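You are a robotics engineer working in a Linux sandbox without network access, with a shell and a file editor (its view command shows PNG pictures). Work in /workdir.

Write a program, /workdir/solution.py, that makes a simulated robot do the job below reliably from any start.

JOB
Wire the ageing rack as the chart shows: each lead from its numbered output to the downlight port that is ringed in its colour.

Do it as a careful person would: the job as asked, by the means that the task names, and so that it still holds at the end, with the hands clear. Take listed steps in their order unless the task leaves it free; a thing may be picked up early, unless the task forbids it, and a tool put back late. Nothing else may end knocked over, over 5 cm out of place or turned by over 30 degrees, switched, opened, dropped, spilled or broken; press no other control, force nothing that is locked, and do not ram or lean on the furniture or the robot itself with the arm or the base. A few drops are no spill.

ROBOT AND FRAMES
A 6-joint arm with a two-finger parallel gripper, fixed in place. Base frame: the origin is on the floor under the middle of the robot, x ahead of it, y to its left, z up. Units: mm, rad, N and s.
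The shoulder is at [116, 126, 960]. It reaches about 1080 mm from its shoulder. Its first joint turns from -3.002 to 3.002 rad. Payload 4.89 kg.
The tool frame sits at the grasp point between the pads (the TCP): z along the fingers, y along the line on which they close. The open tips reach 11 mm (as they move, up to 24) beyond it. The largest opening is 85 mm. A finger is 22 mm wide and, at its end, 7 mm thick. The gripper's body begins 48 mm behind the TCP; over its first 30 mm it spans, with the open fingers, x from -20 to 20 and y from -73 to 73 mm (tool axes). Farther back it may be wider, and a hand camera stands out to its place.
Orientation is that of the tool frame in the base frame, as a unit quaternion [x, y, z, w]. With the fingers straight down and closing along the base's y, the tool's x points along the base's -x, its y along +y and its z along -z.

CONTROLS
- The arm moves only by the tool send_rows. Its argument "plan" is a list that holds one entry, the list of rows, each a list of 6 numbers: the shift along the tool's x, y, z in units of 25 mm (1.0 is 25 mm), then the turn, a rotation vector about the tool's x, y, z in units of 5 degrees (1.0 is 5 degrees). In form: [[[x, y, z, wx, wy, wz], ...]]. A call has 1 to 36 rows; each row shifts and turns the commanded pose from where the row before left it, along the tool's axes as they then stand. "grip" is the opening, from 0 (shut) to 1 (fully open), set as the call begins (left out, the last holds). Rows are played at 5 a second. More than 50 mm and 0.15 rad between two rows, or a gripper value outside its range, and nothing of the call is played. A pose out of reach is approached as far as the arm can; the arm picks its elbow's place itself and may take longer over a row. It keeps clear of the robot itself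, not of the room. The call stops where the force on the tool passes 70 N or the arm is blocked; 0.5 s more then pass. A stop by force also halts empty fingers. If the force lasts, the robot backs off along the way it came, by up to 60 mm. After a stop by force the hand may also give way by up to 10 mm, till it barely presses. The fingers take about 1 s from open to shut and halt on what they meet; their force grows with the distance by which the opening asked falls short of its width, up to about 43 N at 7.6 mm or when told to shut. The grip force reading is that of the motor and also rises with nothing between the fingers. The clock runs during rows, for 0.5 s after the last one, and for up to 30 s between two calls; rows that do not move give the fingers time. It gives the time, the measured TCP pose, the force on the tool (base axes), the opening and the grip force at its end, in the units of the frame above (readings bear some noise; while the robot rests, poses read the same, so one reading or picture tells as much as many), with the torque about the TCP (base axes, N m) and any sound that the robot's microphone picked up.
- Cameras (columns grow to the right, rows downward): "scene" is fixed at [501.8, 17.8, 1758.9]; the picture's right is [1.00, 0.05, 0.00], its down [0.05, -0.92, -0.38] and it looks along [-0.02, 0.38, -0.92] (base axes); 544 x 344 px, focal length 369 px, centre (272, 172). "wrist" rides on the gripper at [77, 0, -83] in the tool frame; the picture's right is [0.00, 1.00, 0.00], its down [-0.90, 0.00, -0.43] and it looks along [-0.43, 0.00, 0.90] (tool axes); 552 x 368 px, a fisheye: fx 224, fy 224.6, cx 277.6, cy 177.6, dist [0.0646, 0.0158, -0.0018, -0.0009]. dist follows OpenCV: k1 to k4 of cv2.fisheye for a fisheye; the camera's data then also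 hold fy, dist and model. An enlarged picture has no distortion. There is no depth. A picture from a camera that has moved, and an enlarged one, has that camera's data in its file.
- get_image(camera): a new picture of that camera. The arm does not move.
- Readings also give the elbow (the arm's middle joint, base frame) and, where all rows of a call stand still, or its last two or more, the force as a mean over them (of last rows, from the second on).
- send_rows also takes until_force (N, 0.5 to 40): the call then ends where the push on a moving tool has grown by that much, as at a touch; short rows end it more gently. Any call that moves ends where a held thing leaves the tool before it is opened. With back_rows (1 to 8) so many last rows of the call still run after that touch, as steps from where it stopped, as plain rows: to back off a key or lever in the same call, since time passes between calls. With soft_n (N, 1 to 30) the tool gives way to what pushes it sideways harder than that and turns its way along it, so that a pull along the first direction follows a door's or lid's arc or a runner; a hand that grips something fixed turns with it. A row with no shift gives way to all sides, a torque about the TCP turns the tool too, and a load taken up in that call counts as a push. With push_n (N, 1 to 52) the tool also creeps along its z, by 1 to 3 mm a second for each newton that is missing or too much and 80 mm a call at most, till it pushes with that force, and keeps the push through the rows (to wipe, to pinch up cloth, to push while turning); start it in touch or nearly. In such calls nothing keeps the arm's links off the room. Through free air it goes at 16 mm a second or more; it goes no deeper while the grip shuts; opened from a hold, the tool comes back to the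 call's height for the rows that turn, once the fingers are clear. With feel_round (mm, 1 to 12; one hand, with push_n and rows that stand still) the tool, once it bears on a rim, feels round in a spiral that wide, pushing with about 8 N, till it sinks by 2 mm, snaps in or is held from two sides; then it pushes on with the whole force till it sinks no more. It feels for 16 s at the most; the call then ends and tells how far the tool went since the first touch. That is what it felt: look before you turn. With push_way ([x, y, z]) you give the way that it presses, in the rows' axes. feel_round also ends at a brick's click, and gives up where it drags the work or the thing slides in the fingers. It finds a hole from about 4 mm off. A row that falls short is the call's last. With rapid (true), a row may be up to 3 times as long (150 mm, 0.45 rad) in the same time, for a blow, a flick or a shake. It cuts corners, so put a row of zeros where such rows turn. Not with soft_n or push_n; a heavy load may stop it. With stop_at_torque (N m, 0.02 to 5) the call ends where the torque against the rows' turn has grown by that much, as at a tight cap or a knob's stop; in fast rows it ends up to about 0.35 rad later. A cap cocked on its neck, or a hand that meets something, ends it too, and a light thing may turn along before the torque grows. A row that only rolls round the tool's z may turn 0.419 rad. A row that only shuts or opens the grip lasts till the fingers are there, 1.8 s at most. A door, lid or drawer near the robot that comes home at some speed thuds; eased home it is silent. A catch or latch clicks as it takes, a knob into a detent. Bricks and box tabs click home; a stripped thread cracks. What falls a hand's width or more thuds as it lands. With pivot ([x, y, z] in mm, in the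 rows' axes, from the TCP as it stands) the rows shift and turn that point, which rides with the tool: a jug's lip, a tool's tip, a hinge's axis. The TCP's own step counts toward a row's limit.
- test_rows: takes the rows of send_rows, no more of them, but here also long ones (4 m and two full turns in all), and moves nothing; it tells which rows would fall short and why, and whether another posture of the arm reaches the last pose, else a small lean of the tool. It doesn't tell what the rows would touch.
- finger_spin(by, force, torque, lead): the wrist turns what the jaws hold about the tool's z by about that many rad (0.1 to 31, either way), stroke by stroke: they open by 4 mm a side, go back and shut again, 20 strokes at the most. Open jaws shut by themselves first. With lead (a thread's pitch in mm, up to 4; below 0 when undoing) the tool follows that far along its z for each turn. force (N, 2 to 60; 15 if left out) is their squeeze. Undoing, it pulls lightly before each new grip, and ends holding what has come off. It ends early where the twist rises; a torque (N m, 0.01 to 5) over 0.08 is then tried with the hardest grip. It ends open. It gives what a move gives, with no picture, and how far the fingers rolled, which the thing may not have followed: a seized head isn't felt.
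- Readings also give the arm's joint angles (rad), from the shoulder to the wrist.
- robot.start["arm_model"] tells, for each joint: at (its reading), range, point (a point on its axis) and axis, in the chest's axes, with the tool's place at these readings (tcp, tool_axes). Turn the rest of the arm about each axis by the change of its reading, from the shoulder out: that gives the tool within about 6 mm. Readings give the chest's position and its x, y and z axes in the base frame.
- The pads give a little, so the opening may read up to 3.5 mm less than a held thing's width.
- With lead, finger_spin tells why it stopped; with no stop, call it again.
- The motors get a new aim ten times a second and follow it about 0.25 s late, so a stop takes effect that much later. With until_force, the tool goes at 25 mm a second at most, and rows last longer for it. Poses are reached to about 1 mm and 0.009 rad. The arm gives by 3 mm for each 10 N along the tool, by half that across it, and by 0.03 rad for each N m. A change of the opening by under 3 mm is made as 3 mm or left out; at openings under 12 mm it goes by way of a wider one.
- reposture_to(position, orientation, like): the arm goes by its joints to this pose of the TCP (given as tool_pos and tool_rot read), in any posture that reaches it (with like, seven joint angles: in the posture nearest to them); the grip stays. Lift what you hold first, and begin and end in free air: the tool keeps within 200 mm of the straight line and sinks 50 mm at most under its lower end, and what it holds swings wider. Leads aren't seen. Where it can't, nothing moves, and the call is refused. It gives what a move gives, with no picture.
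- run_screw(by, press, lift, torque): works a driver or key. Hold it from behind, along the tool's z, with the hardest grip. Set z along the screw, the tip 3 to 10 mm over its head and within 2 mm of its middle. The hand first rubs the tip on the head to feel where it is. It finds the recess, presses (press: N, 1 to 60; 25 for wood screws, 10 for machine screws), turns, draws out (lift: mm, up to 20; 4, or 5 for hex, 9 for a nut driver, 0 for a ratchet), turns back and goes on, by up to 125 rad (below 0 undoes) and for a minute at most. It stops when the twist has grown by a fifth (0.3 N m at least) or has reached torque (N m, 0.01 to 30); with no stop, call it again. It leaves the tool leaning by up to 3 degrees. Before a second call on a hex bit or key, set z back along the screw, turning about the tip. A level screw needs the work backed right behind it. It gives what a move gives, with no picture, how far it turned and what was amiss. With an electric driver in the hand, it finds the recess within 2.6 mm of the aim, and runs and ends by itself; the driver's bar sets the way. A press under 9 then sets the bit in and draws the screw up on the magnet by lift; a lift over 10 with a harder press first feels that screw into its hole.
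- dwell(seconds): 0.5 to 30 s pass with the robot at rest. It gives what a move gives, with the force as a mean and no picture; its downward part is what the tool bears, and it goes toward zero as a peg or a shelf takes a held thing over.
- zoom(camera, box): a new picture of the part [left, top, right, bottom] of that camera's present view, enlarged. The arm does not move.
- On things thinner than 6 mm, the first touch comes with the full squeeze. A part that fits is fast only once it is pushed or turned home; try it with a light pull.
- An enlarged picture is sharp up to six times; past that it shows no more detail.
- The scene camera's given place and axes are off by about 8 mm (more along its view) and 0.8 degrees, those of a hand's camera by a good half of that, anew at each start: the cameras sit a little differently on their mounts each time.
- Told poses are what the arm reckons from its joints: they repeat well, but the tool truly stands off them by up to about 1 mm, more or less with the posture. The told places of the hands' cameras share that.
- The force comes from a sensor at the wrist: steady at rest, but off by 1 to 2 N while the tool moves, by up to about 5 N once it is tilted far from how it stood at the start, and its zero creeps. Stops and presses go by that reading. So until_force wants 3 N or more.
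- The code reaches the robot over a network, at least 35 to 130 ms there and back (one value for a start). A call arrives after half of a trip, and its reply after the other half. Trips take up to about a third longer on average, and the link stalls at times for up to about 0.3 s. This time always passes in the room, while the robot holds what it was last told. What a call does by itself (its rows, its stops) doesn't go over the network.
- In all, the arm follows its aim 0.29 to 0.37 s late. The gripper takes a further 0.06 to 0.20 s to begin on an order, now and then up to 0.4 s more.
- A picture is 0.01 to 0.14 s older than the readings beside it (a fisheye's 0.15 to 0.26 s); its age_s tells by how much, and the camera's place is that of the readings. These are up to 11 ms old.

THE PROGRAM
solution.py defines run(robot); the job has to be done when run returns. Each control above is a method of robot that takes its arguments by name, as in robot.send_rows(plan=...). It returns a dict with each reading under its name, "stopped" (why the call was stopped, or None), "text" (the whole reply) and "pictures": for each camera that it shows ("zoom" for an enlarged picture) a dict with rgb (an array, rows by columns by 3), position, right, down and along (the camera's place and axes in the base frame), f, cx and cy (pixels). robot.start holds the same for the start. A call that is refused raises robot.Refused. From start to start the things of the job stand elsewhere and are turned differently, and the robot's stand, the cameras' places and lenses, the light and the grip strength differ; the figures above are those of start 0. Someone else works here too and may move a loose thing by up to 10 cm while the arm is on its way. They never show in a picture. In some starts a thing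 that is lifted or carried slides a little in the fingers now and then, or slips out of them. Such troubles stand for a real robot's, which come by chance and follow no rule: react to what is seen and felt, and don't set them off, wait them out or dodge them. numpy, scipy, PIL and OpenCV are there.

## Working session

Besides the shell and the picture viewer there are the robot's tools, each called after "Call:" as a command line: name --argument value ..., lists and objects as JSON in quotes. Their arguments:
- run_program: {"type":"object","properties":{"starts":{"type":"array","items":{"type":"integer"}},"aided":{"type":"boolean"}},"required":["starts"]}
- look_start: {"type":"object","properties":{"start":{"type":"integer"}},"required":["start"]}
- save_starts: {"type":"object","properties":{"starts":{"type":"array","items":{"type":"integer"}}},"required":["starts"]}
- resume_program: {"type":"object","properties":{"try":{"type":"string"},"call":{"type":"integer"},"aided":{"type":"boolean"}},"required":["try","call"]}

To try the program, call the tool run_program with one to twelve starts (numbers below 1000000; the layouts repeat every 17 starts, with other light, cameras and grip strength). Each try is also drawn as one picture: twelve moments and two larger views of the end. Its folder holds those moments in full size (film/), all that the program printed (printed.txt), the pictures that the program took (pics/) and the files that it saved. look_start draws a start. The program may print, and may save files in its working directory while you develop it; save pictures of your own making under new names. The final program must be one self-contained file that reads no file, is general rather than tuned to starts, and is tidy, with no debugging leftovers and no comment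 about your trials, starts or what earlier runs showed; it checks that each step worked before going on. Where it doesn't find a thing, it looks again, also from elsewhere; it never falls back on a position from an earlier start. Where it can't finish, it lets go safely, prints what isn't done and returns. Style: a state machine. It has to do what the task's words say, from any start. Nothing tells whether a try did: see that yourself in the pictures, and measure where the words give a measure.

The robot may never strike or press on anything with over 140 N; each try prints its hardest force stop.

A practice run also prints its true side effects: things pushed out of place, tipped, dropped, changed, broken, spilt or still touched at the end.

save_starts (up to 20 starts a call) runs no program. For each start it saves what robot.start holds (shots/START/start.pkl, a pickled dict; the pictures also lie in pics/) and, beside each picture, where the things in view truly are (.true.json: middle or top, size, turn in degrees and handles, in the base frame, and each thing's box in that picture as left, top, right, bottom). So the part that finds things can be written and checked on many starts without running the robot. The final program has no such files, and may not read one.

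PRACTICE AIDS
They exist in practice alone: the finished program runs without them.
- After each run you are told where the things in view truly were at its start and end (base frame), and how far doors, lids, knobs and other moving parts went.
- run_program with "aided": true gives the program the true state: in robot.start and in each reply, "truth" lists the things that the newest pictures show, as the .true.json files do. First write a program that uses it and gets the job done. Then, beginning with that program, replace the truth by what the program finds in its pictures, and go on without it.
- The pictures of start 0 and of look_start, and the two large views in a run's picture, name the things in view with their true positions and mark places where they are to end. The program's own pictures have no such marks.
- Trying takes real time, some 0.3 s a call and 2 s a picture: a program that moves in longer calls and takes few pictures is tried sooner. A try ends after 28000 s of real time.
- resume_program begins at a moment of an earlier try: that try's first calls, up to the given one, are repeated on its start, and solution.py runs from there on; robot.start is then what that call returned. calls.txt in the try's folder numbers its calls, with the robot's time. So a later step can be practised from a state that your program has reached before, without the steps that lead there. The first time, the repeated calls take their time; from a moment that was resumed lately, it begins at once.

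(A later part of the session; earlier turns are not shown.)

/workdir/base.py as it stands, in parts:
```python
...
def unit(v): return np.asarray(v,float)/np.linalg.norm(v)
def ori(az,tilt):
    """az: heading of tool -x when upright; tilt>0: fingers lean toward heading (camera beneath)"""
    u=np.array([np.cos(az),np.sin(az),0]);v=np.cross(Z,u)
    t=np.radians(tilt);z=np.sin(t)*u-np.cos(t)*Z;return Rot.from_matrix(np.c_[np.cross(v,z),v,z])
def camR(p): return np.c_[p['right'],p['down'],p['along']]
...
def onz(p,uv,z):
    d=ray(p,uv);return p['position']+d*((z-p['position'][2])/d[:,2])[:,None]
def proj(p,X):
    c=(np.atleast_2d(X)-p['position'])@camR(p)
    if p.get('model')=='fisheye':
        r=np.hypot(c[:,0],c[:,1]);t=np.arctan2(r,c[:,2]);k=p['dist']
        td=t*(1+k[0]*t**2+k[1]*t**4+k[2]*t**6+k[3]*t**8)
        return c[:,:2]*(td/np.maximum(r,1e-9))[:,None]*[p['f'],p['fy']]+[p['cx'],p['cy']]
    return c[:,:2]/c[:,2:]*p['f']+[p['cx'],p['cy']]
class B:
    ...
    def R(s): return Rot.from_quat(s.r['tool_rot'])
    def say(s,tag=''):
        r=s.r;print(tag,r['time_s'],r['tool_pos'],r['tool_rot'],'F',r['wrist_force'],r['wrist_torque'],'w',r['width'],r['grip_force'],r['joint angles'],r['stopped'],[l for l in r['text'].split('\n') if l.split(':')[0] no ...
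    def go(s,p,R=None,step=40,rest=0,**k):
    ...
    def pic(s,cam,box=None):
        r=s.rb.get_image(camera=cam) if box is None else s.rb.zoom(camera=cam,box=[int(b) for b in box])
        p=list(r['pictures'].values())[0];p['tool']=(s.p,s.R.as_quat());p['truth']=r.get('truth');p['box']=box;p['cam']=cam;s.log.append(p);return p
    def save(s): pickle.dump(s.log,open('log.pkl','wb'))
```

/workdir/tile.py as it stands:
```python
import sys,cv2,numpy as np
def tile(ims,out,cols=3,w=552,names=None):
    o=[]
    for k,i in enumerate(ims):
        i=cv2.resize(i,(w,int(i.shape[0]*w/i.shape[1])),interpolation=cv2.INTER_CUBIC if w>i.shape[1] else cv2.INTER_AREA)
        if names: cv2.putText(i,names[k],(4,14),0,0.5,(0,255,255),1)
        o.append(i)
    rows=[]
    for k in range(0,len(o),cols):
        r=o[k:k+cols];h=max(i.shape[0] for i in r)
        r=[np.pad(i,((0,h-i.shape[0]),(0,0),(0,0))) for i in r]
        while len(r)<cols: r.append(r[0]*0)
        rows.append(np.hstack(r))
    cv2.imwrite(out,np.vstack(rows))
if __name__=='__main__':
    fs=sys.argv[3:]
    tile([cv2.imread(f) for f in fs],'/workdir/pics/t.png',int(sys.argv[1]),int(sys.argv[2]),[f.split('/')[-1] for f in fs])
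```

View /workdir/pics/t.png

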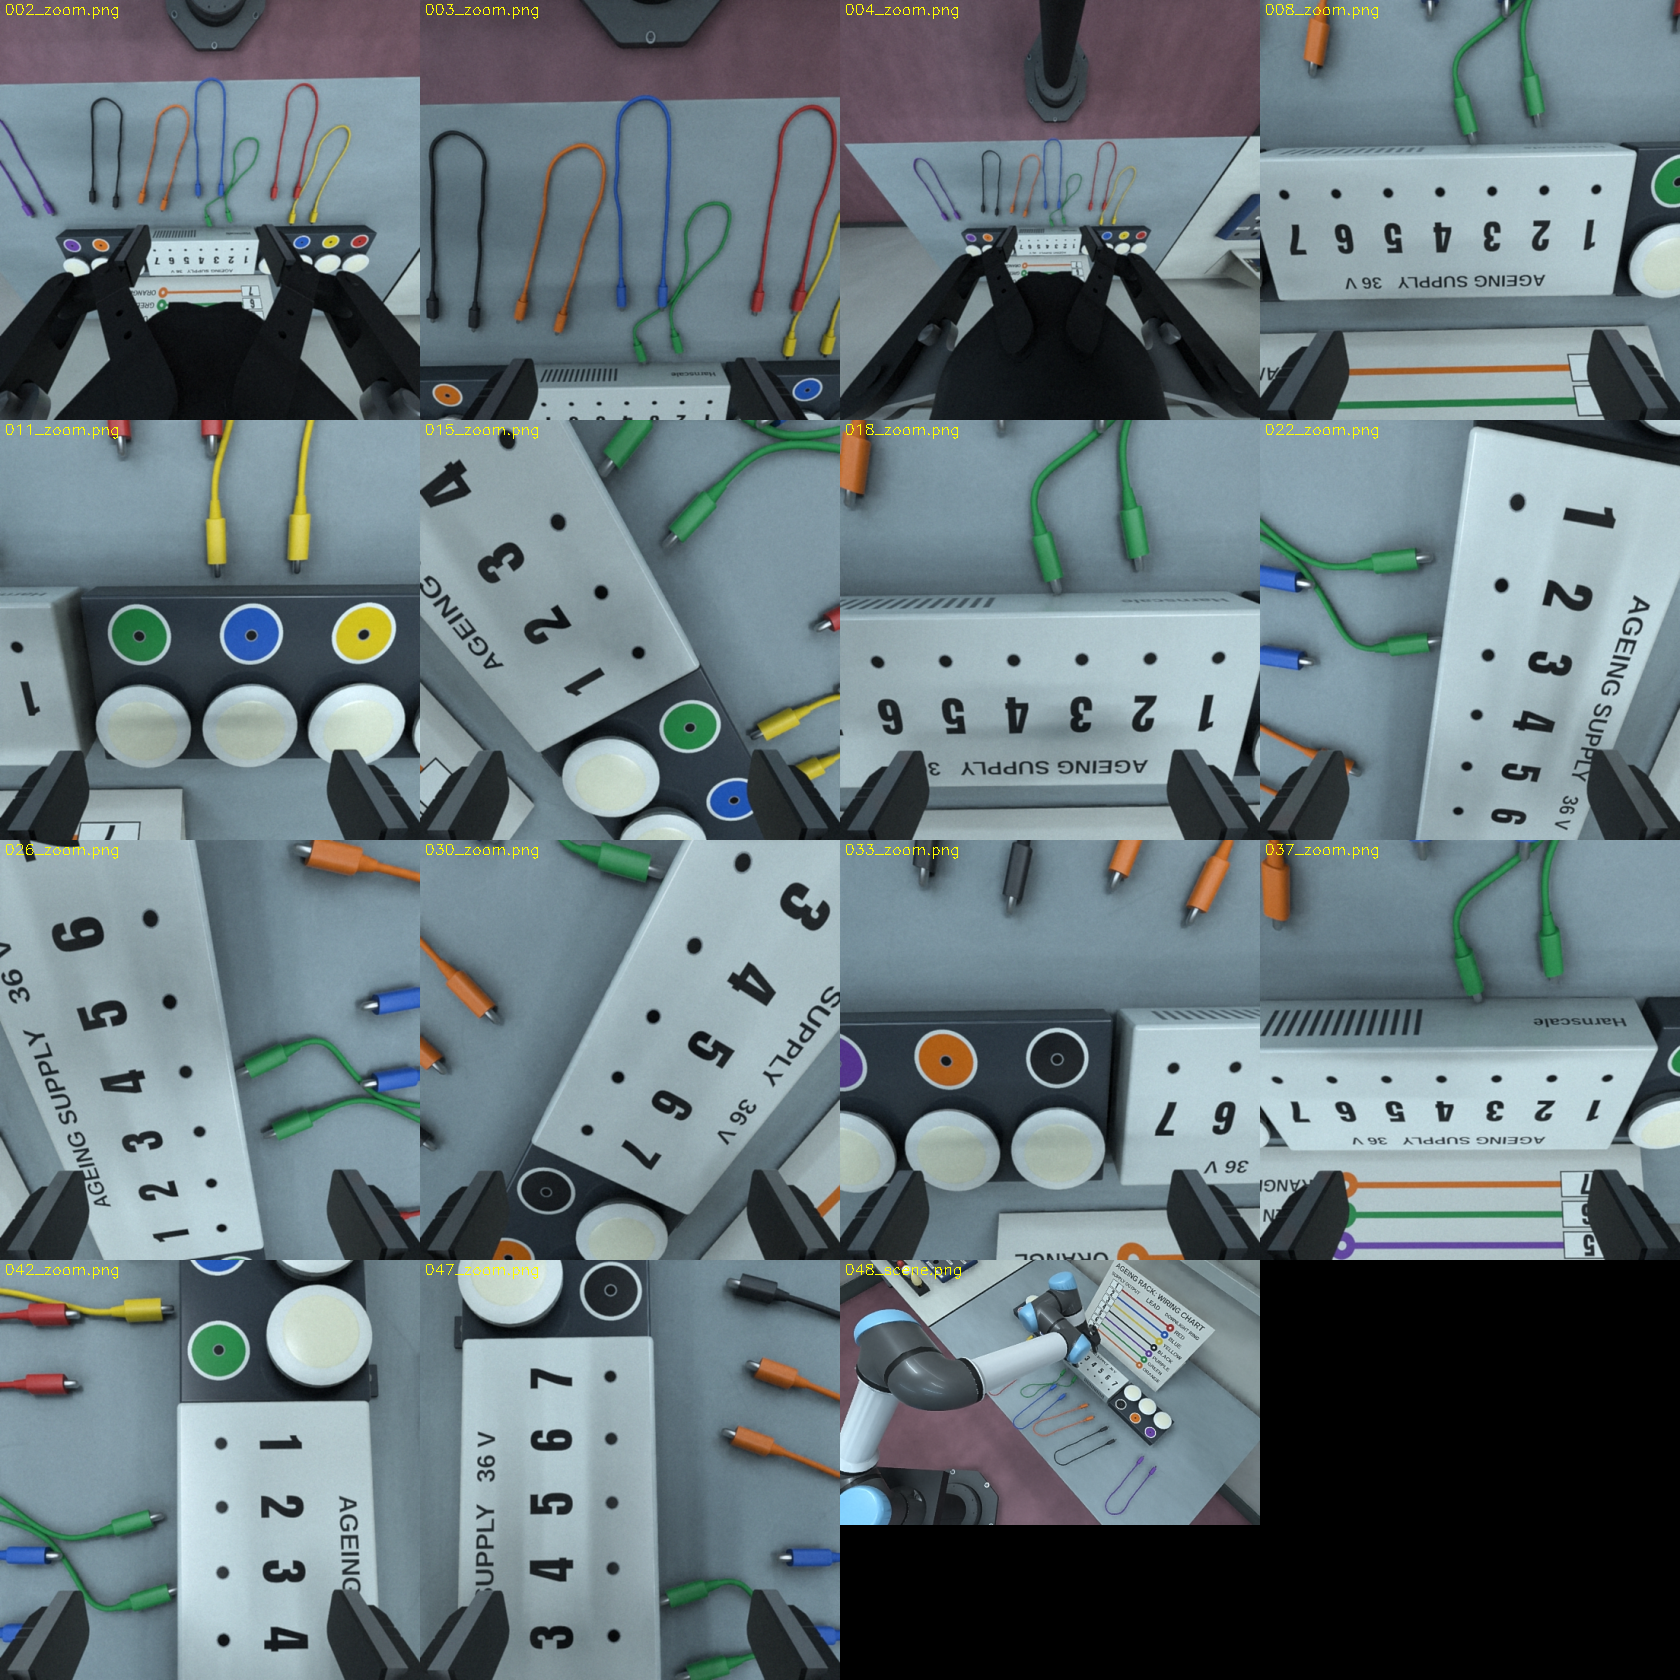

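```bash
cd /workdir; cat > ba.py <<'E'
from base import *
from scipy.optimize import least_squares
from scipy import ndimage as ni
from tile import tile
L=pickle.load(open('runs/003_start0/log.pkl','rb'))
P=[p for p in L if p['box']==[170,40,386,256]]
def ortho(p,c,half,res):
    g=np.arange(-half,half+1e-6,res);X,Y=np.meshgrid(g,g)
    uv=proj(p,np.c_[X.ravel()+c[0],Y.ravel()+c[1],np.full(X.size,c[2])]).astype(np.float32).reshape(len(g),len(g),2)
    return cv2.remap(p['rgb'],uv,None,cv2.INTER_LINEAR),g
p=P[3];k=552/420
print(onz(p,np.array([[38,241],[174,240],[378,238]])*k,790))
c=onz(p,np.array([[174,240]])*k,790)[0];az=np.radians(44.7);v=np.array([-np.sin(az),np.cos(az),0])
S=np.array([c+v*d for d in [108,72,36,0,-36,-72,-108]]+[c+v*d-15*Z for d in [380,310,240,170,-170,-240,-310]])
def fix(p,x):
    q=dict(p);R=camR(p);q['position']=p['position']+R@x[:3];R=R@Rot.from_rotvec(x[3:6]).as_matrix();q['right'],q['down'],q['along']=R.T;return q
x=np.zeros(6)
for it in range(3):
    obs=[];ims=[]
    for i,p in enumerate(P):
        q=fix(p,x)
        for j,s in enumerate(S):
            uv=proj(q,s)[0]
            if not(20<uv[0]<532 and 20<uv[1]<532) or (uv[1]>415 and abs(uv[0]-276)>130): continue
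            im,g=ortho(q,s,32,0.25);gr=im.astype(np.float32).mean(2)
            if j<7:
                r=ni.gaussian_laplace(gr,9);m=(np.hypot(*np.meshgrid(g,g))<12);a=np.unravel_index(np.argmax(r*m),r.shape)
                b=gr<(gr[a]+np.median(gr[m]))/2;l,_=ni.label(b);cy,cx=ni.center_of_mass(l==l[a]);d=2*np.sqrt((l==l[a]).sum()/np.pi)*.25
            else:
                w=im.min(2)>110;l,n=ni.label(w);best=None
                for t in range(1,n+1):
                    f=ni.binary_fill_holes(l==t)
                    if f[128,128] and f.sum()>15000: best=f
                if best is None: continue
                cy,cx=ni.center_of_mass(best);d=2*np.sqrt(best.sum()/np.pi)*.25
            X=s+[g[0]+cx*.25,g[0]+cy*.25,0];obs.append((i,j,proj(q,X)[0],d));ims.append(im[:,:,::-1])
    def res(y):
        Q=[fix(p,y) for p in P];T=y[6:].reshape(-1,3)
        return np.r_[np.concatenate([proj(Q[i],T[j])[0]-uv for i,j,uv,d in obs]),(T-S).ravel()*0.002,(T[7:,2]-T[10,2])*.1]
    r=least_squares(res,np.r_[x,S.ravel()],loss='soft_l1');x=r.x[:6];S=r.x[6:].reshape(-1,3)
    print(len(obs),np.abs(r.fun).max(),r.fun[:2*len(obs)].std(),x[:3],np.degrees(x[3:]))
print(S.round(2));v=unit(S[0]-S[6]);print(v,((S-S[3])@v).round(2),((S-S[3])@np.cross(v,Z)).round(2));print([round(o[3],1) for o in obs])
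print(r.fun[:2*len(obs)].round(1))
pickle.dump((x,S),open('cal0.pkl','wb'))
ims=[]
for i in (3,4,5,9):
    ims.append(ortho(fix(P[i],x),[534,533,746],40,0.2)[0][:,:,::-1].copy())
q=pickle.load(open('runs/002_start0/log.pkl','rb'))[-1]['pictures']['zoom']
ims.append(ortho(fix(q,x),[536,431,746],40,0.2)[0][:,:,::-1].copy())
ims.append(ortho(fix(P[0],x),S[3],200,1)[0][:,:,::-1].copy())
for i in ims: cv2.circle(i,(200,200),3,(0,0,255))
tile(ims,'pics/t.png',3,401)
E
python3 ba.py
```

```text
[[677.99992488 479.12222398 790.        ]
 [627.93399074 529.06055813 790.        ]
 [553.0361396  603.38046552 790.        ]]
58 0.5803875164304202 0.2170026327632257 [  0.75155718   0.16968601 -10.20932502] [-0.0483388   0.03721075  0.31390927]
62 0.4817565175239338 0.2208971908730691 [  0.80948418   0.18049347 -10.1833446 ] [-0.04736085  0.02316304  0.312274  ]
62 0.47754504117827423 0.21968342072027247 [  0.80833592   0.1860589  -10.18065211] [-0.04502718  0.02403598  0.31327252]
[[549.3  603.55 795.95]
 [574.78 578.15 795.86]
 [600.28 552.71 795.8 ]
 [625.8  527.24 795.76]
 [651.31 501.74 795.76]
 [676.8  476.26 795.8 ]
 [702.29 450.83 795.9 ]
 [360.64 799.16 775.59]
 [402.64 749.74 775.59]
 [452.16 700.28 775.59]
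 [501.69 650.87 775.59]
 [749.51 403.49 775.67]
 [799.12 353.97 775.59]
 [845.99 308.71 775.59]]
[-7.07726516e-01  7.06486476e-01  1.96219508e-04] [ 108.06   72.08   36.06    0.    -36.07  -72.11 -108.11  379.77  315.12
  245.14  175.18 -174.98 -245.08 -310.22] [-0.03 -0.01 -0.    0.   -0.02 -0.04 -0.03  5.12 -0.19 -0.2  -0.18 -0.18
 -0.17  0.91]
[np.float64(6.6), np.float64(6.6), np.float64(6.6), np.float64(6.6), np.float64(6.6), np.float64(6.6), np.float64(6.6), np.float64(6.7), np.float64(39.6), np.float64(39.5), np.float64(39.3), np.float64(6.7), np.float64(6.6), np.float64(6.7), np.float64(6.7), np.float64(39.5), np.float64(6.7), np.float64(6.7), np.float64(6.7), np.float64(6.7), np.float64(6.7), np.float64(6.7), np.float64(6.7), np.float64(6.6), np.float64(6.7), np.float64(6.6), np.float64(6.6), np.float64(6.7), np.float64(6.5), np.float64(6.6), np.float64(6.7), np.float64(6.7), np.float64(6.7), np.float64(6.7), np.float64(6.7), np.float64(6.7), np.float64(6.6), np.float64(6.6), np.float64(6.6), np.float64(39.1), np.float64(6.7), np.float64(6.7), np.float64(39.4), np.float64(39.3), np.float64(6.5), np.float64(6.5), np.float64(6.6), np.float64(6.6), np.float64(6.6), np.float64(6.6), np.float64(6.6), np.float64(6.8), np.float64(6.8), np.float64(6.8), np.float64(6.6), np.float64(39.6), np.float64(6.6), np.float64(6.8), np.float64(6.9), np.float64(6.8), np.float64(6.7), np.float64(39.4)]
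[-0.1 -0.1 -0.1 -0.1 -0.1 -0.1 -0.1 -0.1 -0.2 -0.1 -0.2 -0.1 -0.2 -0.
  0.1  0.2 -0.  -0.  -0.   0.  -0.   0.1  0.1 -0.4  0.1 -0.3  0.1 -0.2
  0.  -0.3  0.2 -0.3 -0.3  0.1 -0.3  0.1 -0.2  0.  -0.3 -0.1 -0.2 -0.1
 -0.2 -0.1 -0.4 -0.2 -0.3 -0.2 -0.2 -0.2 -0.1 -0.2 -0.1 -0.1 -0.1  0.1
 -0.3  0.1 -0.4  0.  -0.4  0.1 -0.5  0.1 -0.4  0.1 -0.5  0.3  0.1  0.3
  0.2  0.2  0.2  0.2  0.3  0.1  0.4  0.1  0.4  0.2 -0.2 -0.3 -0.2 -0.1
 -0.   0.  -0.  -0.   0.3  0.3  0.3  0.2  0.2  0.1  0.2  0.   0.1  0.
 -0.   0.1  0.   0.2  0.1 -0.1  0.2 -0.2  0.  -0.2  0.1 -0.3  0.2 -0.1
  0.4  0.3  0.4  0.3  0.5  0.2  0.4  0.3  0.4  0.2  0.5  0. ]
```

View /workdir/pics/t.png

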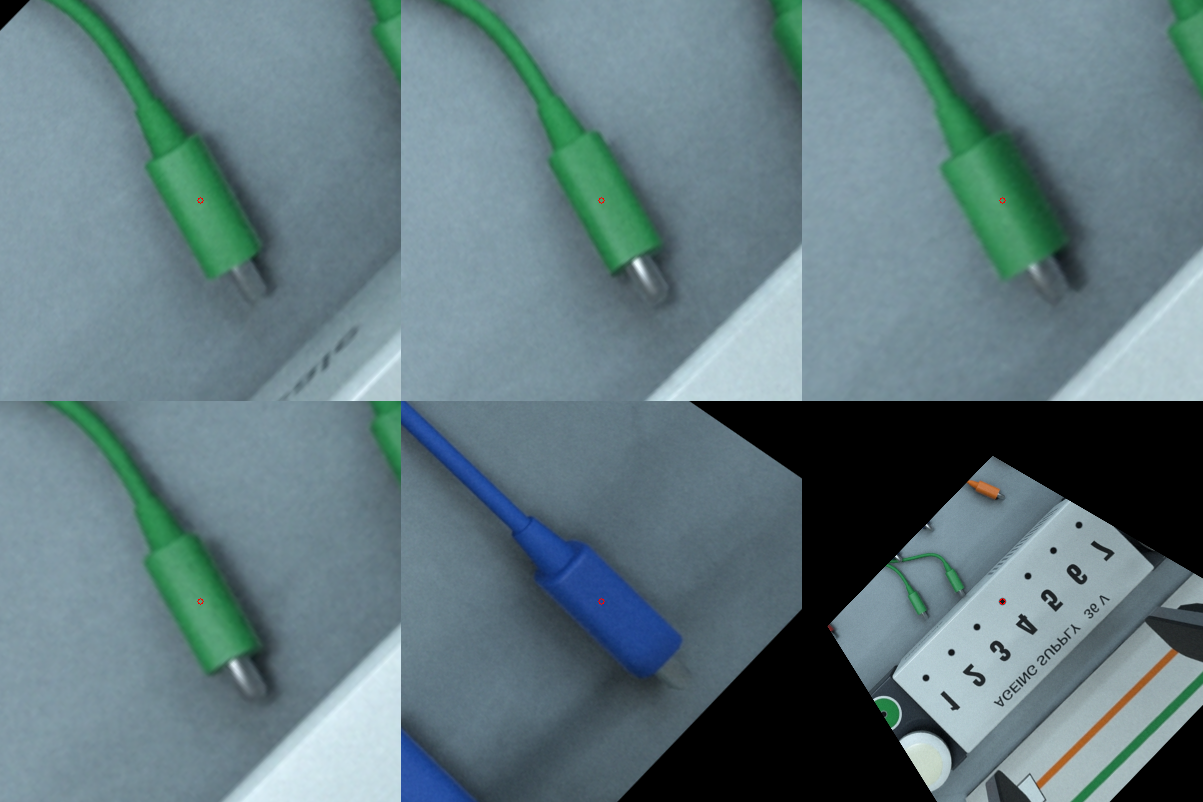

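```bash
cd /workdir; cat base.py > solution.py; cat >> solution.py <<'E'
def run(robot):
    b=B(robot);az=np.radians(45);t0=time.time()
    b.go([480,400,950.],ori(az,20),grip=30/85)
    for c,yaw,S,side in [([536,431,746.],44,[574.8,578.2,795.],-120),(None,0,[452.2,700.3,775.],120)]:
        if c is None:
            t=[x for x in b.log[-1]['truth']+b.log[-2]['truth'] if x['name']=='blue plug' and x['centre'][2]<760];print(t)
            c=t[0]['centre'];yaw=t[0]['yaw']+90
        c=np.array(c);a=np.radians(yaw);u=np.array([np.cos(a),np.sin(a),0]);R=ori(a,35)
        g=c-11.5*u+20.8*Z
        b.go(g+40*Z,R,rest=2);b.pic('wrist');b.pic('wrist',[210,130,346,266])
        b.go(g+8*Z,R);b.go(g,R,step=3,until_force=5);b.pic('wrist',[228,170,328,270]);b.pic('scene',[200,120,340,220])
        b.go(g,R,grip=0,rest=5);b.pic('wrist',[228,170,328,270])
        tip=R.inv().apply(c+23*u-g);print('tip',tip)
        b.go(g+100*Z,R,step=20);b.pic('wrist',[228,170,328,270]);b.pic('wrist')
        S=np.array(S)
        Rm=ori(az+np.radians(side/2),-10);R2=ori(az+np.radians(side),-55)
        e=S-R2.apply(tip)
        b.go((g+100*Z+e+60*Z)/2,Rm);b.pic('scene');b.pic('wrist')
        b.go(e+60*Z,R2);b.go(e+5*Z,R2,rest=2);b.go(e+4*Z,R2,rest=2)
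        b.pic('wrist',[228,170,328,270]);b.pic('wrist');b.pic('scene')
        for d in range(0,26,2):
            b.r=robot.send_rows(plan=[[list(R2.inv().apply(-2*Z)/25)+[0,0,0],[0]*6]]);b.say('push %s'%(b.p-e).round(1))
            if b.r['wrist_force'][2]>35: break
        b.pic('wrist',[228,170,328,270])
        for d in range(0,10,2):
            b.r=robot.send_rows(plan=[[list(R2.inv().apply(2*Z)/25)+[0,0,0],[0]*6]]);b.say('pull %s'%(b.p-e).round(1))
            if b.r['wrist_force'][2]<-1: break
        b.go(b.p,R2,grip=30/85,rest=4);b.pic('wrist',[228,170,328,270])
        b.go(e-50*R2.apply(Z),R2);b.pic('wrist')
        b.go(b.p+100*Z,R2)
        b.go([450,420,950.],ori(az,0));b.pic('wrist',[150,20,400,270])
        b.go([400,100,950.],ori(az,0));b.pic('scene',[170,40,400,250])
        b.go([480,400,950.],ori(az,20))
        print('real',time.time()-t0)
        b.save()
E
```

```text
(no output)
```

Call:
run_program --starts '[0]' --aided true

```text
start 0: the program ran to its end; ended at 105 s after 101 calls; force stops 0; side effects: none; picture: runs/004_start0/film.png
truly, at the start (base frame, mm): red lead middle [318.0, 495.0, 743.0]; red plug middle [384.0, 597.0, 746.0], turned -45.0 degrees; red plug middle [420.0, 561.0, 746.0], turned -45.0 degrees; yellow lead middle [317.0, 593.0, 743.0]; yellow plug middle [392.0, 683.0, 746.0], turned -43.0 degrees; yellow plug middle [430.0, 647.0, 746.0], turned -43.0 degrees; blue lead middle [433.0, 367.0, 743.0]; blue plug middle [500.0, 469.0, 746.0], turned -46.0 degrees; blue plug middle [536.0, 431.0, 746.0], turned -46.0 degrees; green lead middle [462.0, 469.0, 743.0]; green plug middle [534.0, 533.0, 746.0], turned -29.0 degrees; green plug middle [579.0, 507.0, 746.0], turned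 -29.0 degrees; black lead middle [600.0, 235.0, 743.0]; black plug middle [691.0, 315.0, 746.0], turned -61.0 degrees; black plug middle [716.0, 269.0, 746.0], turned -61.0 degrees; orange lead middle [520.0, 327.0, 743.0]
truly, at the end (base frame, mm): red lead middle [318.0, 495.0, 743.0]; red plug middle [384.0, 597.0, 746.0], turned -45.0 degrees; red plug middle [420.0, 561.0, 746.0], turned -45.0 degrees; yellow lead middle [317.0, 593.0, 743.0]; yellow plug middle [392.0, 683.0, 746.0], turned -43.0 degrees; yellow plug middle [430.0, 647.0, 746.0], turned -43.0 degrees; blue lead middle [496.0, 638.0, 813.0]; blue plug middle [439.0, 706.0, 781.0], turned -31.0 degrees; blue plug middle [575.0, 578.0, 808.0], turned -165.0 degrees; green lead middle [462.0, 469.0, 743.0]; green plug middle [534.0, 533.0, 746.0], turned -30.0 degrees; green plug middle [579.0, 507.0, 746.0], turned -29.0 degrees; black lead middle [600.0, 235.0, 743.0]; black plug middle [691.0, 315.0, 746.0], turned -61.0 degrees; black plug middle [716.0, 269.0, 746.0], turned -61.0 degrees; orange lead middle [520.0, 327.0, 743.0]
 -0.119, 0.467, 0.058] F [-12.2, -0.4, 23.9] [-0.37, -0.68, -0.21] w 13.2 42.5 [1.175, 1.054, 0.0, 1.218, 2.475, 2.536, -1.805] None []
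pull [-5.6  2.1 -6.9] 87.0 [426.5, 707.8, 802.6] [0.875, -0.118, 0.466, 0.058] F [-12.1, -1.1, 22.2] [-0.38, -0.59, -0.29] w 13.2 42.8 [1.175, 1.054, 0.0, 1.215, 2.47, 2.534, -1.803] None []
pull [-4.8  2.3 -7. ] 88.0 [427.3, 708.0, 802.5] [0.876, -0.118, 0.464, 0.057] F [-10.0, 0.4, 17.4] [-0.31, -0.52, -0.24] w 13.2 42.6 [1.173, 1.052, 0.0, 1.216, 2.471, 2.529, -1.806] None []
pull [-3.5  2.2 -6.9] 89.1 [428.6, 707.9, 802.6] [0.877, -0.118, 0.462, 0.058] F [-7.6, 1.9, 12.1] [-0.22, -0.42, -0.18] w 13.2 43.0 [1.169, 1.051, 0.0, 1.218, 2.473, 2.524, -1.81] None []
pull [-2.9  1.7 -6.9] 90.1 [429.2, 707.4, 802.6] [0.878, -0.118, 0.461, 0.057] F [-5.0, 2.8, 8.2] [-0.17, -0.36, -0.14] w 13.2 42.9 [1.169, 1.049, 0.0, 1.22, 2.477, 2.52, -1.813] None []
pull [-2.   1.1 -7. ] 91.1 [430.1, 706.8, 802.5] [0.878, -0.117, 0.46, 0.057] F [-3.9, 2.7, 6.6] [-0.15, -0.33, -0.12] w 13.2 42.9 [1.168, 1.049, 0.0, 1.22, 2.478, 2.519, -1.817] None []
go [430.1 706.8 802.5] err [ 1.6 -0.8 -4.5] [-0.04 -0.1  -0.13] 93.2 [431.7, 706.0, 798.0] [0.88, -0.115, 0.457, 0.061] F [0.3, 1.2, -1.9] [-0.16, -0.24, -0.18] w 30.0 0.1 [1.164, 1.054, 0.0, 1.218, 2.471, 2.515, -1.82] None ['mean force: [0.14, 1.15, -1.17]']
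go [392.5 716.3 838.2] err [ 0.8 -0.2  0. ] [ 0.01 -0.09 -0.23] 94.3 [393.3, 716.1, 838.2] [0.88, -0.114, 0.457, 0.061] F [0.6, 1.1, -2.1] [-0.11, -0.19, -0.17] w 30.0 0.2 [1.215, 0.983, 0.0, 1.218, 2.332, 2.524, -1.735] None []
go [393.3 716.1 938.2] err [-0.2  0.2 -0.4] [-0.15 -0.18 -0.19] 95.5 [393.1, 716.3, 937.8] [0.88, -0.115, 0.456, 0.062] F [1.1, 1.4, -2.7] [-0.18, -0.23, -0.22] w 30.0 0.0 [1.215, 0.852, 0.0, 1.185, 2.164, 2.522, -1.733] None []
go [450. 420. 950.] err [-0.5 -0.2 -0.2] [-0.12 -0.3   0.23] 99.8 [449.5, 419.8, 949.8] [-0.381, 0.925, 0.002, 0.002] F [-0.5, 0.5, 0.0] [-0.06, -0.05, 0.0] w 30.0 0.2 [0.585, 0.255, 0.0, 1.792, 2.053, 1.567, -0.195] None []
go [400. 100. 950.] err [ 0.4 -0.4  1.1] [-0.32 -0.13 -0.39] 102.2 [400.4, 99.6, 951.1] [-0.386, 0.923, 0.003, 0.0] F [-0.3, 0.3, -0.1] [-0.04, -0.01, -0.01] w 30.0 0.1 [-0.108, -0.295, 0.0, 2.325, 2.028, 1.564, -0.901] None []
go [480. 400. 950.] err [ 1.2 -0.2 -2.7] [0.51 0.5  0.16] 104.5 [481.2, 399.8, 947.3] [-0.375, 0.911, 0.061, 0.158] F [-0.2, -0.2, -0.3] [0.05, -0.04, 0.0] w 30.0 0.0 [0.489, 0.173, 0.0, 2.04, 2.543, 1.484, -0.278] None []
real 132.58602046966553
```

```bash
cd /workdir; sed -E 's/\[[-0-9., ]*, 0.0, [-0-9.]*, [-0-9.]*, [-0-9.]*, [-0-9.]*\]//' runs/004_start0/printed.txt | cut -c1-260 | head -60; ls runs/004_start0/pics/*.png | wc -l; python3 tile.py 4 420 $(ls runs/004_start0/pics/*.png | sed -n 3,19p); cp pics/t.png pics/a.png;  python3 tile.py 4 420 $(ls runs/004_start0/pics/*.png | sed -n 21,40p)
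```

```text
go [480. 400. 950.] err [ 0.7 -1.1  0.3] [0.03 0.18 0.25] 4.0 [480.7, 398.9, 950.3] [-0.375, 0.911, 0.066, 0.159] F [-0.1, -0.5, -0.2] [0.07, -0.01, 0.01] w 30.0 0.2  None []
go [527.7 423.  806.8] err [0.1 1.7 0. ] [-0.4  -0.17 -0.12] 6.7 [527.8, 424.7, 806.8] [-0.359, 0.883, 0.116, 0.279] F [-0.2, -0.2, -1.0] [0.08, -0.07, -0.01] w 30.0 0.0  None ['mean force: [-0.01, -0.04, -1.02]']
go [527.7 423.  774.8] err [-0.4 -0.3  0.3] [0.22 0.06 0.1 ] 7.6 [527.3, 422.7, 775.1] [-0.356, 0.885, 0.111, 0.279] F [-0.3, -0.1, -0.7] [0.06, -0.05, -0.01] w 30.0 0.0  None []
go [527.7 423.  766.8] err [-0.   0.4 -0.1] [-0.06  0.14 -0.3 ] 8.8 [527.7, 423.4, 766.7] [-0.36, 0.884, 0.112, 0.278] F [0.5, -0.1, -1.3] [0.08, -0.01, 0.04] w 29.6 0.1  None []
go [527.7 423.  766.8] err [-0.   0.4  0. ] [-0.01 -0.18  0.29] 10.8 [527.7, 423.4, 766.8] [-0.355, 0.885, 0.114, 0.28] F [0.5, 0.5, -0.6] [0.04, -0.01, 0.0] w 12.0 43.0  None ['mean force: [0.44, 0.28, -0.57]']
tip [-1.63303557e+01  1.03103092e-14  3.68267496e+01]
go [527.7 423.  866.8] err [-0.1  0.4  0.4] [-0.03  0.12 -0.2 ] 12.6 [527.6, 423.4, 867.2] [-0.359, 0.884, 0.112, 0.278] F [0.0, 0.0, -1.6] [0.08, -0.07, -0.02] w 12.0 42.7  None []
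go [554.  490.6 878.2] err [-0.5 -0.4  0.4] [-0.05  0.07 -0.13] 15.4 [553.5, 490.2, 878.5] [0.129, 0.988, 0.012, -0.087] F [-0.5, 0.0, -0.5] [0.0, -0.09, -0.01] w 12.0 42.5  None []
go [580.2 558.1 889.5] err [ 0.6 -0.2  0. ] [-0.26 -0.12 -0.23] 18.1 [580.8, 557.9, 889.5] [0.54, 0.705, 0.283, -0.364] F [-0.8, 0.9, -3.6] [0.26, -0.01, -0.03] w 12.0 42.8  None []
go [580.2 558.1 834.5] err [-0.3 -0.2 -0.4] [ 0.   -0.1   0.16] 19.5 [579.9, 557.9, 834.1] [0.541, 0.703, 0.28, -0.366] F [-0.9, 1.0, -2.8] [0.17, -0.03, -0.02] w 12.0 42.9  None ['mean force: [-0.73, 1.02, -3.24]']
go [580.2 558.1 833.5] err [-0.1 -0.2 -0.1] [ 0.   -0.1   0.16] 20.8 [580.1, 557.9, 833.4] [0.541, 0.703, 0.28, -0.366] F [-0.9, 1.2, -3.0] [0.17, -0.03, -0.01] w 12.0 42.6  None ['mean force: [-0.83, 1.31, -2.94]']
push [-0.1 -0.2  1.6] 21.9 [580.1, 557.9, 831.1] [0.541, 0.703, 0.28, -0.366] F [-0.7, 0.9, -2.8] [0.18, -0.02, 0.0] w 12.0 43.3  None []
push [-0.3 -0.   0.6] 22.9 [579.9, 558.1, 830.1] [0.541, 0.703, 0.281, -0.366] F [-0.9, 0.8, -2.8] [0.2, -0.03, -0.02] w 12.0 42.9  None []
push [ 0.  -0.1 -0.9] 24.0 [580.2, 558.0, 828.6] [0.54, 0.703, 0.282, -0.367] F [-1.1, 1.0, -0.3] [0.28, -0.03, -0.04] w 12.0 42.4  None []
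push [ 0.3 -0.4 -1.7] 25.0 [580.5, 557.7, 827.8] [0.54, 0.703, 0.283, -0.368] F [-1.4, 1.5, 2.6] [0.29, 0.03, 0.01] w 12.0 43.3  None []
push [ 0.1 -0.  -2.9] 26.0 [580.3, 558.1, 826.6] [0.539, 0.703, 0.283, -0.369] F [-2.3, 2.8, 3.6] [0.39, 0.08, 0.02] w 12.0 42.9  None []
push [ 0.1 -0.  -3.2] 27.0 [580.3, 558.1, 826.3] [0.539, 0.702, 0.284, -0.369] F [-2.8, 1.8, 6.2] [0.4, 0.09, 0.02] w 12.0 42.8  None []
push [ 0.  -0.1 -4.3] 28.0 [580.2, 558.0, 825.2] [0.538, 0.702, 0.285, -0.37] F [-3.3, 1.5, 9.2] [0.44, 0.1, 0.01] w 12.0 43.3  None []
push [ 0.4 -0.3 -5.1] 29.1 [580.6, 557.8, 824.4] [0.537, 0.702, 0.286, -0.371] F [-3.5, 1.5, 12.6] [0.46, 0.15, 0.07] w 12.0 42.5  None []
push [ 0.2 -0.2 -7.6] 30.1 [580.4, 557.9, 821.9] [0.537, 0.702, 0.285, -0.371] F [-3.2, 2.0, 10.1] [0.48, 0.13, 0.05] w 12.0 42.7  None ['heard: snap']
push [ 0.1 -0.  -9.4] 31.1 [580.3, 558.1, 820.1] [0.538, 0.702, 0.285, -0.37] F [-3.5, 1.6, 12.2] [0.46, 0.14, 0.02] w 12.0 42.6  None []
push [ 0.2 -0.  -9.5] 32.1 [580.4, 558.1, 820.0] [0.536, 0.702, 0.286, -0.371] F [-4.3, 1.5, 15.6] [0.52, 0.14, 0.02] w 12.0 42.9  None []
push [ 0.2 -0.  -9.6] 33.1 [580.4, 558.1, 819.9] [0.536, 0.701, 0.287, -0.372] F [-5.1, 1.5, 20.0] [0.55, 0.18, 0.06] w 12.0 43.2  None []
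push [ 0.2 -0.  -9.7] 34.2 [580.4, 558.1, 819.8] [0.534, 0.701, 0.289, -0.374] F [-6.0, 1.1, 24.0] [0.65, 0.22, 0.06] w 12.0 42.8  None []
pull [ 0.2  0.1 -9.7] 35.2 [580.4, 558.2, 819.8] [0.535, 0.701, 0.289, -0.373] F [-5.3, 1.2, 20.0] [0.66, 0.17, 0.05] w 12.0 43.1  None []
pull [ 0.2  0.1 -9.7] 36.3 [580.4, 558.2, 819.8] [0.535, 0.701, 0.288, -0.373] F [-4.6, 1.4, 15.5] [0.64, 0.14, 0.03] w 12.0 43.2  None []
pull [ 0.2  0.1 -9.6] 37.3 [580.4, 558.2, 819.9] [0.536, 0.701, 0.287, -0.372] F [-3.4, 1.7, 11.7] [0.57, 0.12, 0.06] w 12.0 42.9  None []
pull [ 0.1  0.2 -9.5] 38.3 [580.3, 558.3, 820.0] [0.538, 0.702, 0.285, -0.37] F [-2.7, 1.9, 7.2] [0.51, 0.06, 0.02] w 12.0 42.6  None []
pull [ 0.1  0.2 -9.4] 39.3 [580.3, 558.3, 820.1] [0.538, 0.702, 0.284, -0.369] F [-2.0, 1.9, 2.7] [0.44, 0.01, -0.02] w 12.0 42.2  None []
go [580.3 558.3 820.1] err [ 0.1  0.3 -1.7] [ 0.18 -0.53  0.1 ] 41.4 [580.4, 558.6, 818.4] [0.541, 0.705, 0.277, -0.364] F [-0.7, 1.2, -2.7] [0.21, 0.0, 0.01] w 29.6 0.2  None ['mean force: [-0.95, 1.24, -2.61]']
go [590.8 518.5 858.2] err [-0.2 -1.5 -0.4] [-0.22 -0.05  0.05] 42.4 [590.6, 517.0, 857.8] [0.541, 0.703, 0.282, -0.365] F [-1.1, 1.9, -3.3] [0.18, -0.02, -0.04] w 29.6 0.1  None []
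go [590.6 517.  957.8] err [-0.1  0.3 -0.4] [-0.22 -0.05  0.05] 43.7 [590.5, 517.3, 957.4] [0.541, 0.703, 0.282, -0.365] F [-1.3, 1.3, -3.3] [0.23, -0.05, -0.07] w 29.6 0.1  None []
go [450. 420. 950.] err [ 0.2 -0.5  0.7] [-0.26  0.02 -0.18] 48.0 [450.2, 419.5, 950.7] [-0.384, 0.923, 0.002, -0.001] F [0.5, 0.1, 0.3] [0.0, 0.08, 0.0] w 29.6 0.1  None []
go [400. 100. 950.] err [0.  0.1 0.1] [-0.11 -0.04 -0.03] 50.4 [400.0, 100.1, 950.1] [-0.383, 0.924, 0.001, 0.0] F [-0.2, 0.2, 0.0] [-0.02, -0.02, 0.0] w 29.6 0.1  None []
go [480. 400. 950.] err [-0.4  0.4 -0.9] [0.13 0.22 0.23] 52.7 [479.6, 400.4, 949.1] [-0.375, 0.911, 0.065, 0.159] F [0.0, -0.4, -0.2] [0.09, 0.0, -0.01] w 29.6 0.1  None []
real 59.82497429847717
[{'name': 'blue plug', 'centre': [507.0, 479.0, 749.0], 'size': [12.0, 12.0, 46.0], 'yaw': -136.0, 'tilt': 77, 'foot_top_z': [737.0, 761.0]}, {'name': 'blue plug', 'centre': [507.0, 479.0, 749.0], 'size': [12.0, 12.0, 46.0], 'yaw': -136.0, 'tilt': 77, 'foot_to
go [499.  487.3 809.8] err [ 0.6 -0.1  0.5] [-0.27 -0.21 -0.37] 56.3 [499.6, 487.2, 810.3] [0.369, 0.879, -0.117, 0.279] F [0.8, 0.7, -0.2] [-0.08, 0.08, -0.1] w 29.6 0.0  None ['mean force: [0.5, 0.77, -0.63]']
go [499.  487.3 777.8] err [-0.   0.5 -0.1] [-0.12  0.07  0.18] 57.2 [499.0, 487.8, 777.7] [0.374, 0.878, -0.116, 0.277] F [0.4, 1.2, -0.8] [-0.15, -0.01, -0.1] w 29.6 0.1  None []
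go [499.  487.3 769.8] err [ 0.8 -0.1  0. ] [-0.04  0.18  0.27] 58.5 [499.8, 487.2, 769.8] [0.375, 0.878, -0.116, 0.276] F [0.3, 0.7, -0.4] [-0.09, -0.01, -0.06] w 29.6 0.5  None []
go [499.  487.3 769.8] err [-0.7  0.1  1. ] [ 0.22 -0.25  0.01] 60.4 [498.3, 487.4, 770.8] [0.373, 0.877, -0.12, 0.278] F [-1.0, 1.4, 1.9] [-0.11, 0.0, -0.09] w 13.7 42.6  None ['mean force: [-0.93, 1.37, 1.91]']
tip [-1.63303557e+01  4.55437090e-14  3.68267496e+01]
go [499.  487.3 869.8] err [ 0.2 -0.4 -1.2] [ 0.44  0.16 -0.26] 62.1 [499.2, 486.9, 868.6] [0.372, 0.879, -0.121, 0.274] F [0.2, 1.1, -1.0] [-0.15, -0.02, -0.12] w 13.7 41.9  None []
go [465.6 596.5 869.6] err [-0.3 -0.1 -0.8] [ 0.05 -0.18 -0.34] 67.1 [465.3, 596.4, 868.9] [0.792, -0.604, 0.068, 0.052] F [0.4, 0.2, 0.0] [-0.01, 0.03, -0.02] w 13.7 42.5  None []
go [432.1 705.7 869.5] err [-0.3  0.3  0.8] [0.2  0.36 0.28] 69.9 [431.8, 706.0, 870.3] [0.878, -0.117, 0.461, 0.058] F [0.4, 1.0, -2.4] [-0.12, -0.23, -0.14] w 13.7 42.5  None []
go [432.1 705.7 814.5] err [ 0.1 -0.3 -0.4] [-0.24 -0.07 -0.23] 71.3 [432.2, 705.4, 814.1] [0.88, -0.115, 0.457, 0.063] F [0.3, 1.2, -2.0] [-0.14, -0.19, -0.14] w 13.7 43.1  None ['mean force: [0.56, 1.35, -2.26]']
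go [432.1 705.7 813.5] err [ 0.1 -0.3  0.8] [ 0.04 -0.24  0.17] 72.5 [432.2, 705.4, 814.3] [0.88, -0.117, 0.456, 0.059] F [0.5, 0.8, -2.2] [-0.12, -0.21, -0.11] w 13.7 43.3  None ['mean force: [0.49, 0.9, -2.13]']
push [-0.1 -0.2  2.3] 73.7 [432.0, 705.5, 811.8] [0.88, -0.117, 0.456, 0.059] F [0.3, 1.0, -2.1] [-0.12, -0.21, -0.13] w 13.7 42.8  None []
push [-0.2 -0.1  0.4] 74.7 [431.9, 705.6, 809.9] [0.88, -0.117, 0.456, 0.059] F [0.1, 1.3, -2.1] [-0.14, -0.23, -0.14] w 13.7 43.0  None []
push [-0.  -0.1 -0.3] 75.8 [432.1, 705.6, 809.2] [0.879, -0.117, 0.458, 0.059] F [-0.2, 0.6, 0.8] [-0.18, -0.31, -0.15] w 13.7 42.8  None []
push [-0.1 -0.1 -0.4] 76.8 [432.0, 705.6, 809.1] [0.878, -0.117, 0.459, 0.059] F [-0.2, -0.2, 3.9] [-0.18, -0.31, -0.13] w 13.7 42.8  None []
push [-0.2 -0.1 -0.5] 77.8 [431.9, 705.6, 809.0] [0.877, -0.117, 0.462, 0.059] F [-0.3, -0.7, 7.2] [-0.26, -0.43, -0.17] w 13.7 42.9  None []
push [-0.5  0.  -0.6] 78.8 [431.6, 705.7, 808.9] [0.876, -0.118, 0.463, 0.059] F [-0.7, -1.4, 11.0] [-0.3, -0.49, -0.18] w 13.7 42.5  None []
push [-1.4  0.4 -0.9] 79.8 [430.7, 706.1, 808.6] [0.875, -0.118, 0.465, 0.059] F [-1.8, -1.4, 14.1] [-0.32, -0.58, -0.14] w 13.7 43.0  None []
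push [-1.5  0.3 -1. ] 80.9 [430.6, 706.0, 808.5] [0.875, -0.119, 0.465, 0.058] F [-2.4, -0.4, 16.4] [-0.32, -0.6, -0.17] w 13.7 42.6  None []
push [-1.9  0.5 -1.2] 81.9 [430.2, 706.2, 808.3] [0.875, -0.118, 0.467, 0.057] F [-3.3, -1.0, 20.2] [-0.34, -0.64, -0.14] w 13.7 42.6  None []
push [-3.1  1.1 -2.1] 82.9 [429.0, 706.8, 807.4] [0.874, -0.118, 0.467, 0.058] F [-6.7, -2.4, 23.0] [-0.41, -0.7, -0.18] w 13.7 43.6  None []
push [-3.6  1.5 -3.2] 83.9 [428.5, 707.2, 806.3] [0.874, -0.119, 0.467, 0.059] F [-8.9, -2.9, 24.1] [-0.45, -0.64, -0.27] w 13.2 43.1  None []
push [-4.8  1.5 -4.9] 84.9 [427.3, 707.2, 804.6] [0.874, -0.118, 0.468, 0.057] F [-10.1, -0.8, 24.4] [-0.37, -0.66, -0.21] w 13.2 43.0  None []
push [-5.8  2.  -6.9] 86.0 [426.3, 707.7, 802.6] [0.875, -0.119, 0.467, 0.058] F [-12.2, -0.4, 23.9] [-0.37, -0.68, -0.21] w 13.2 42.5  None []
36
```

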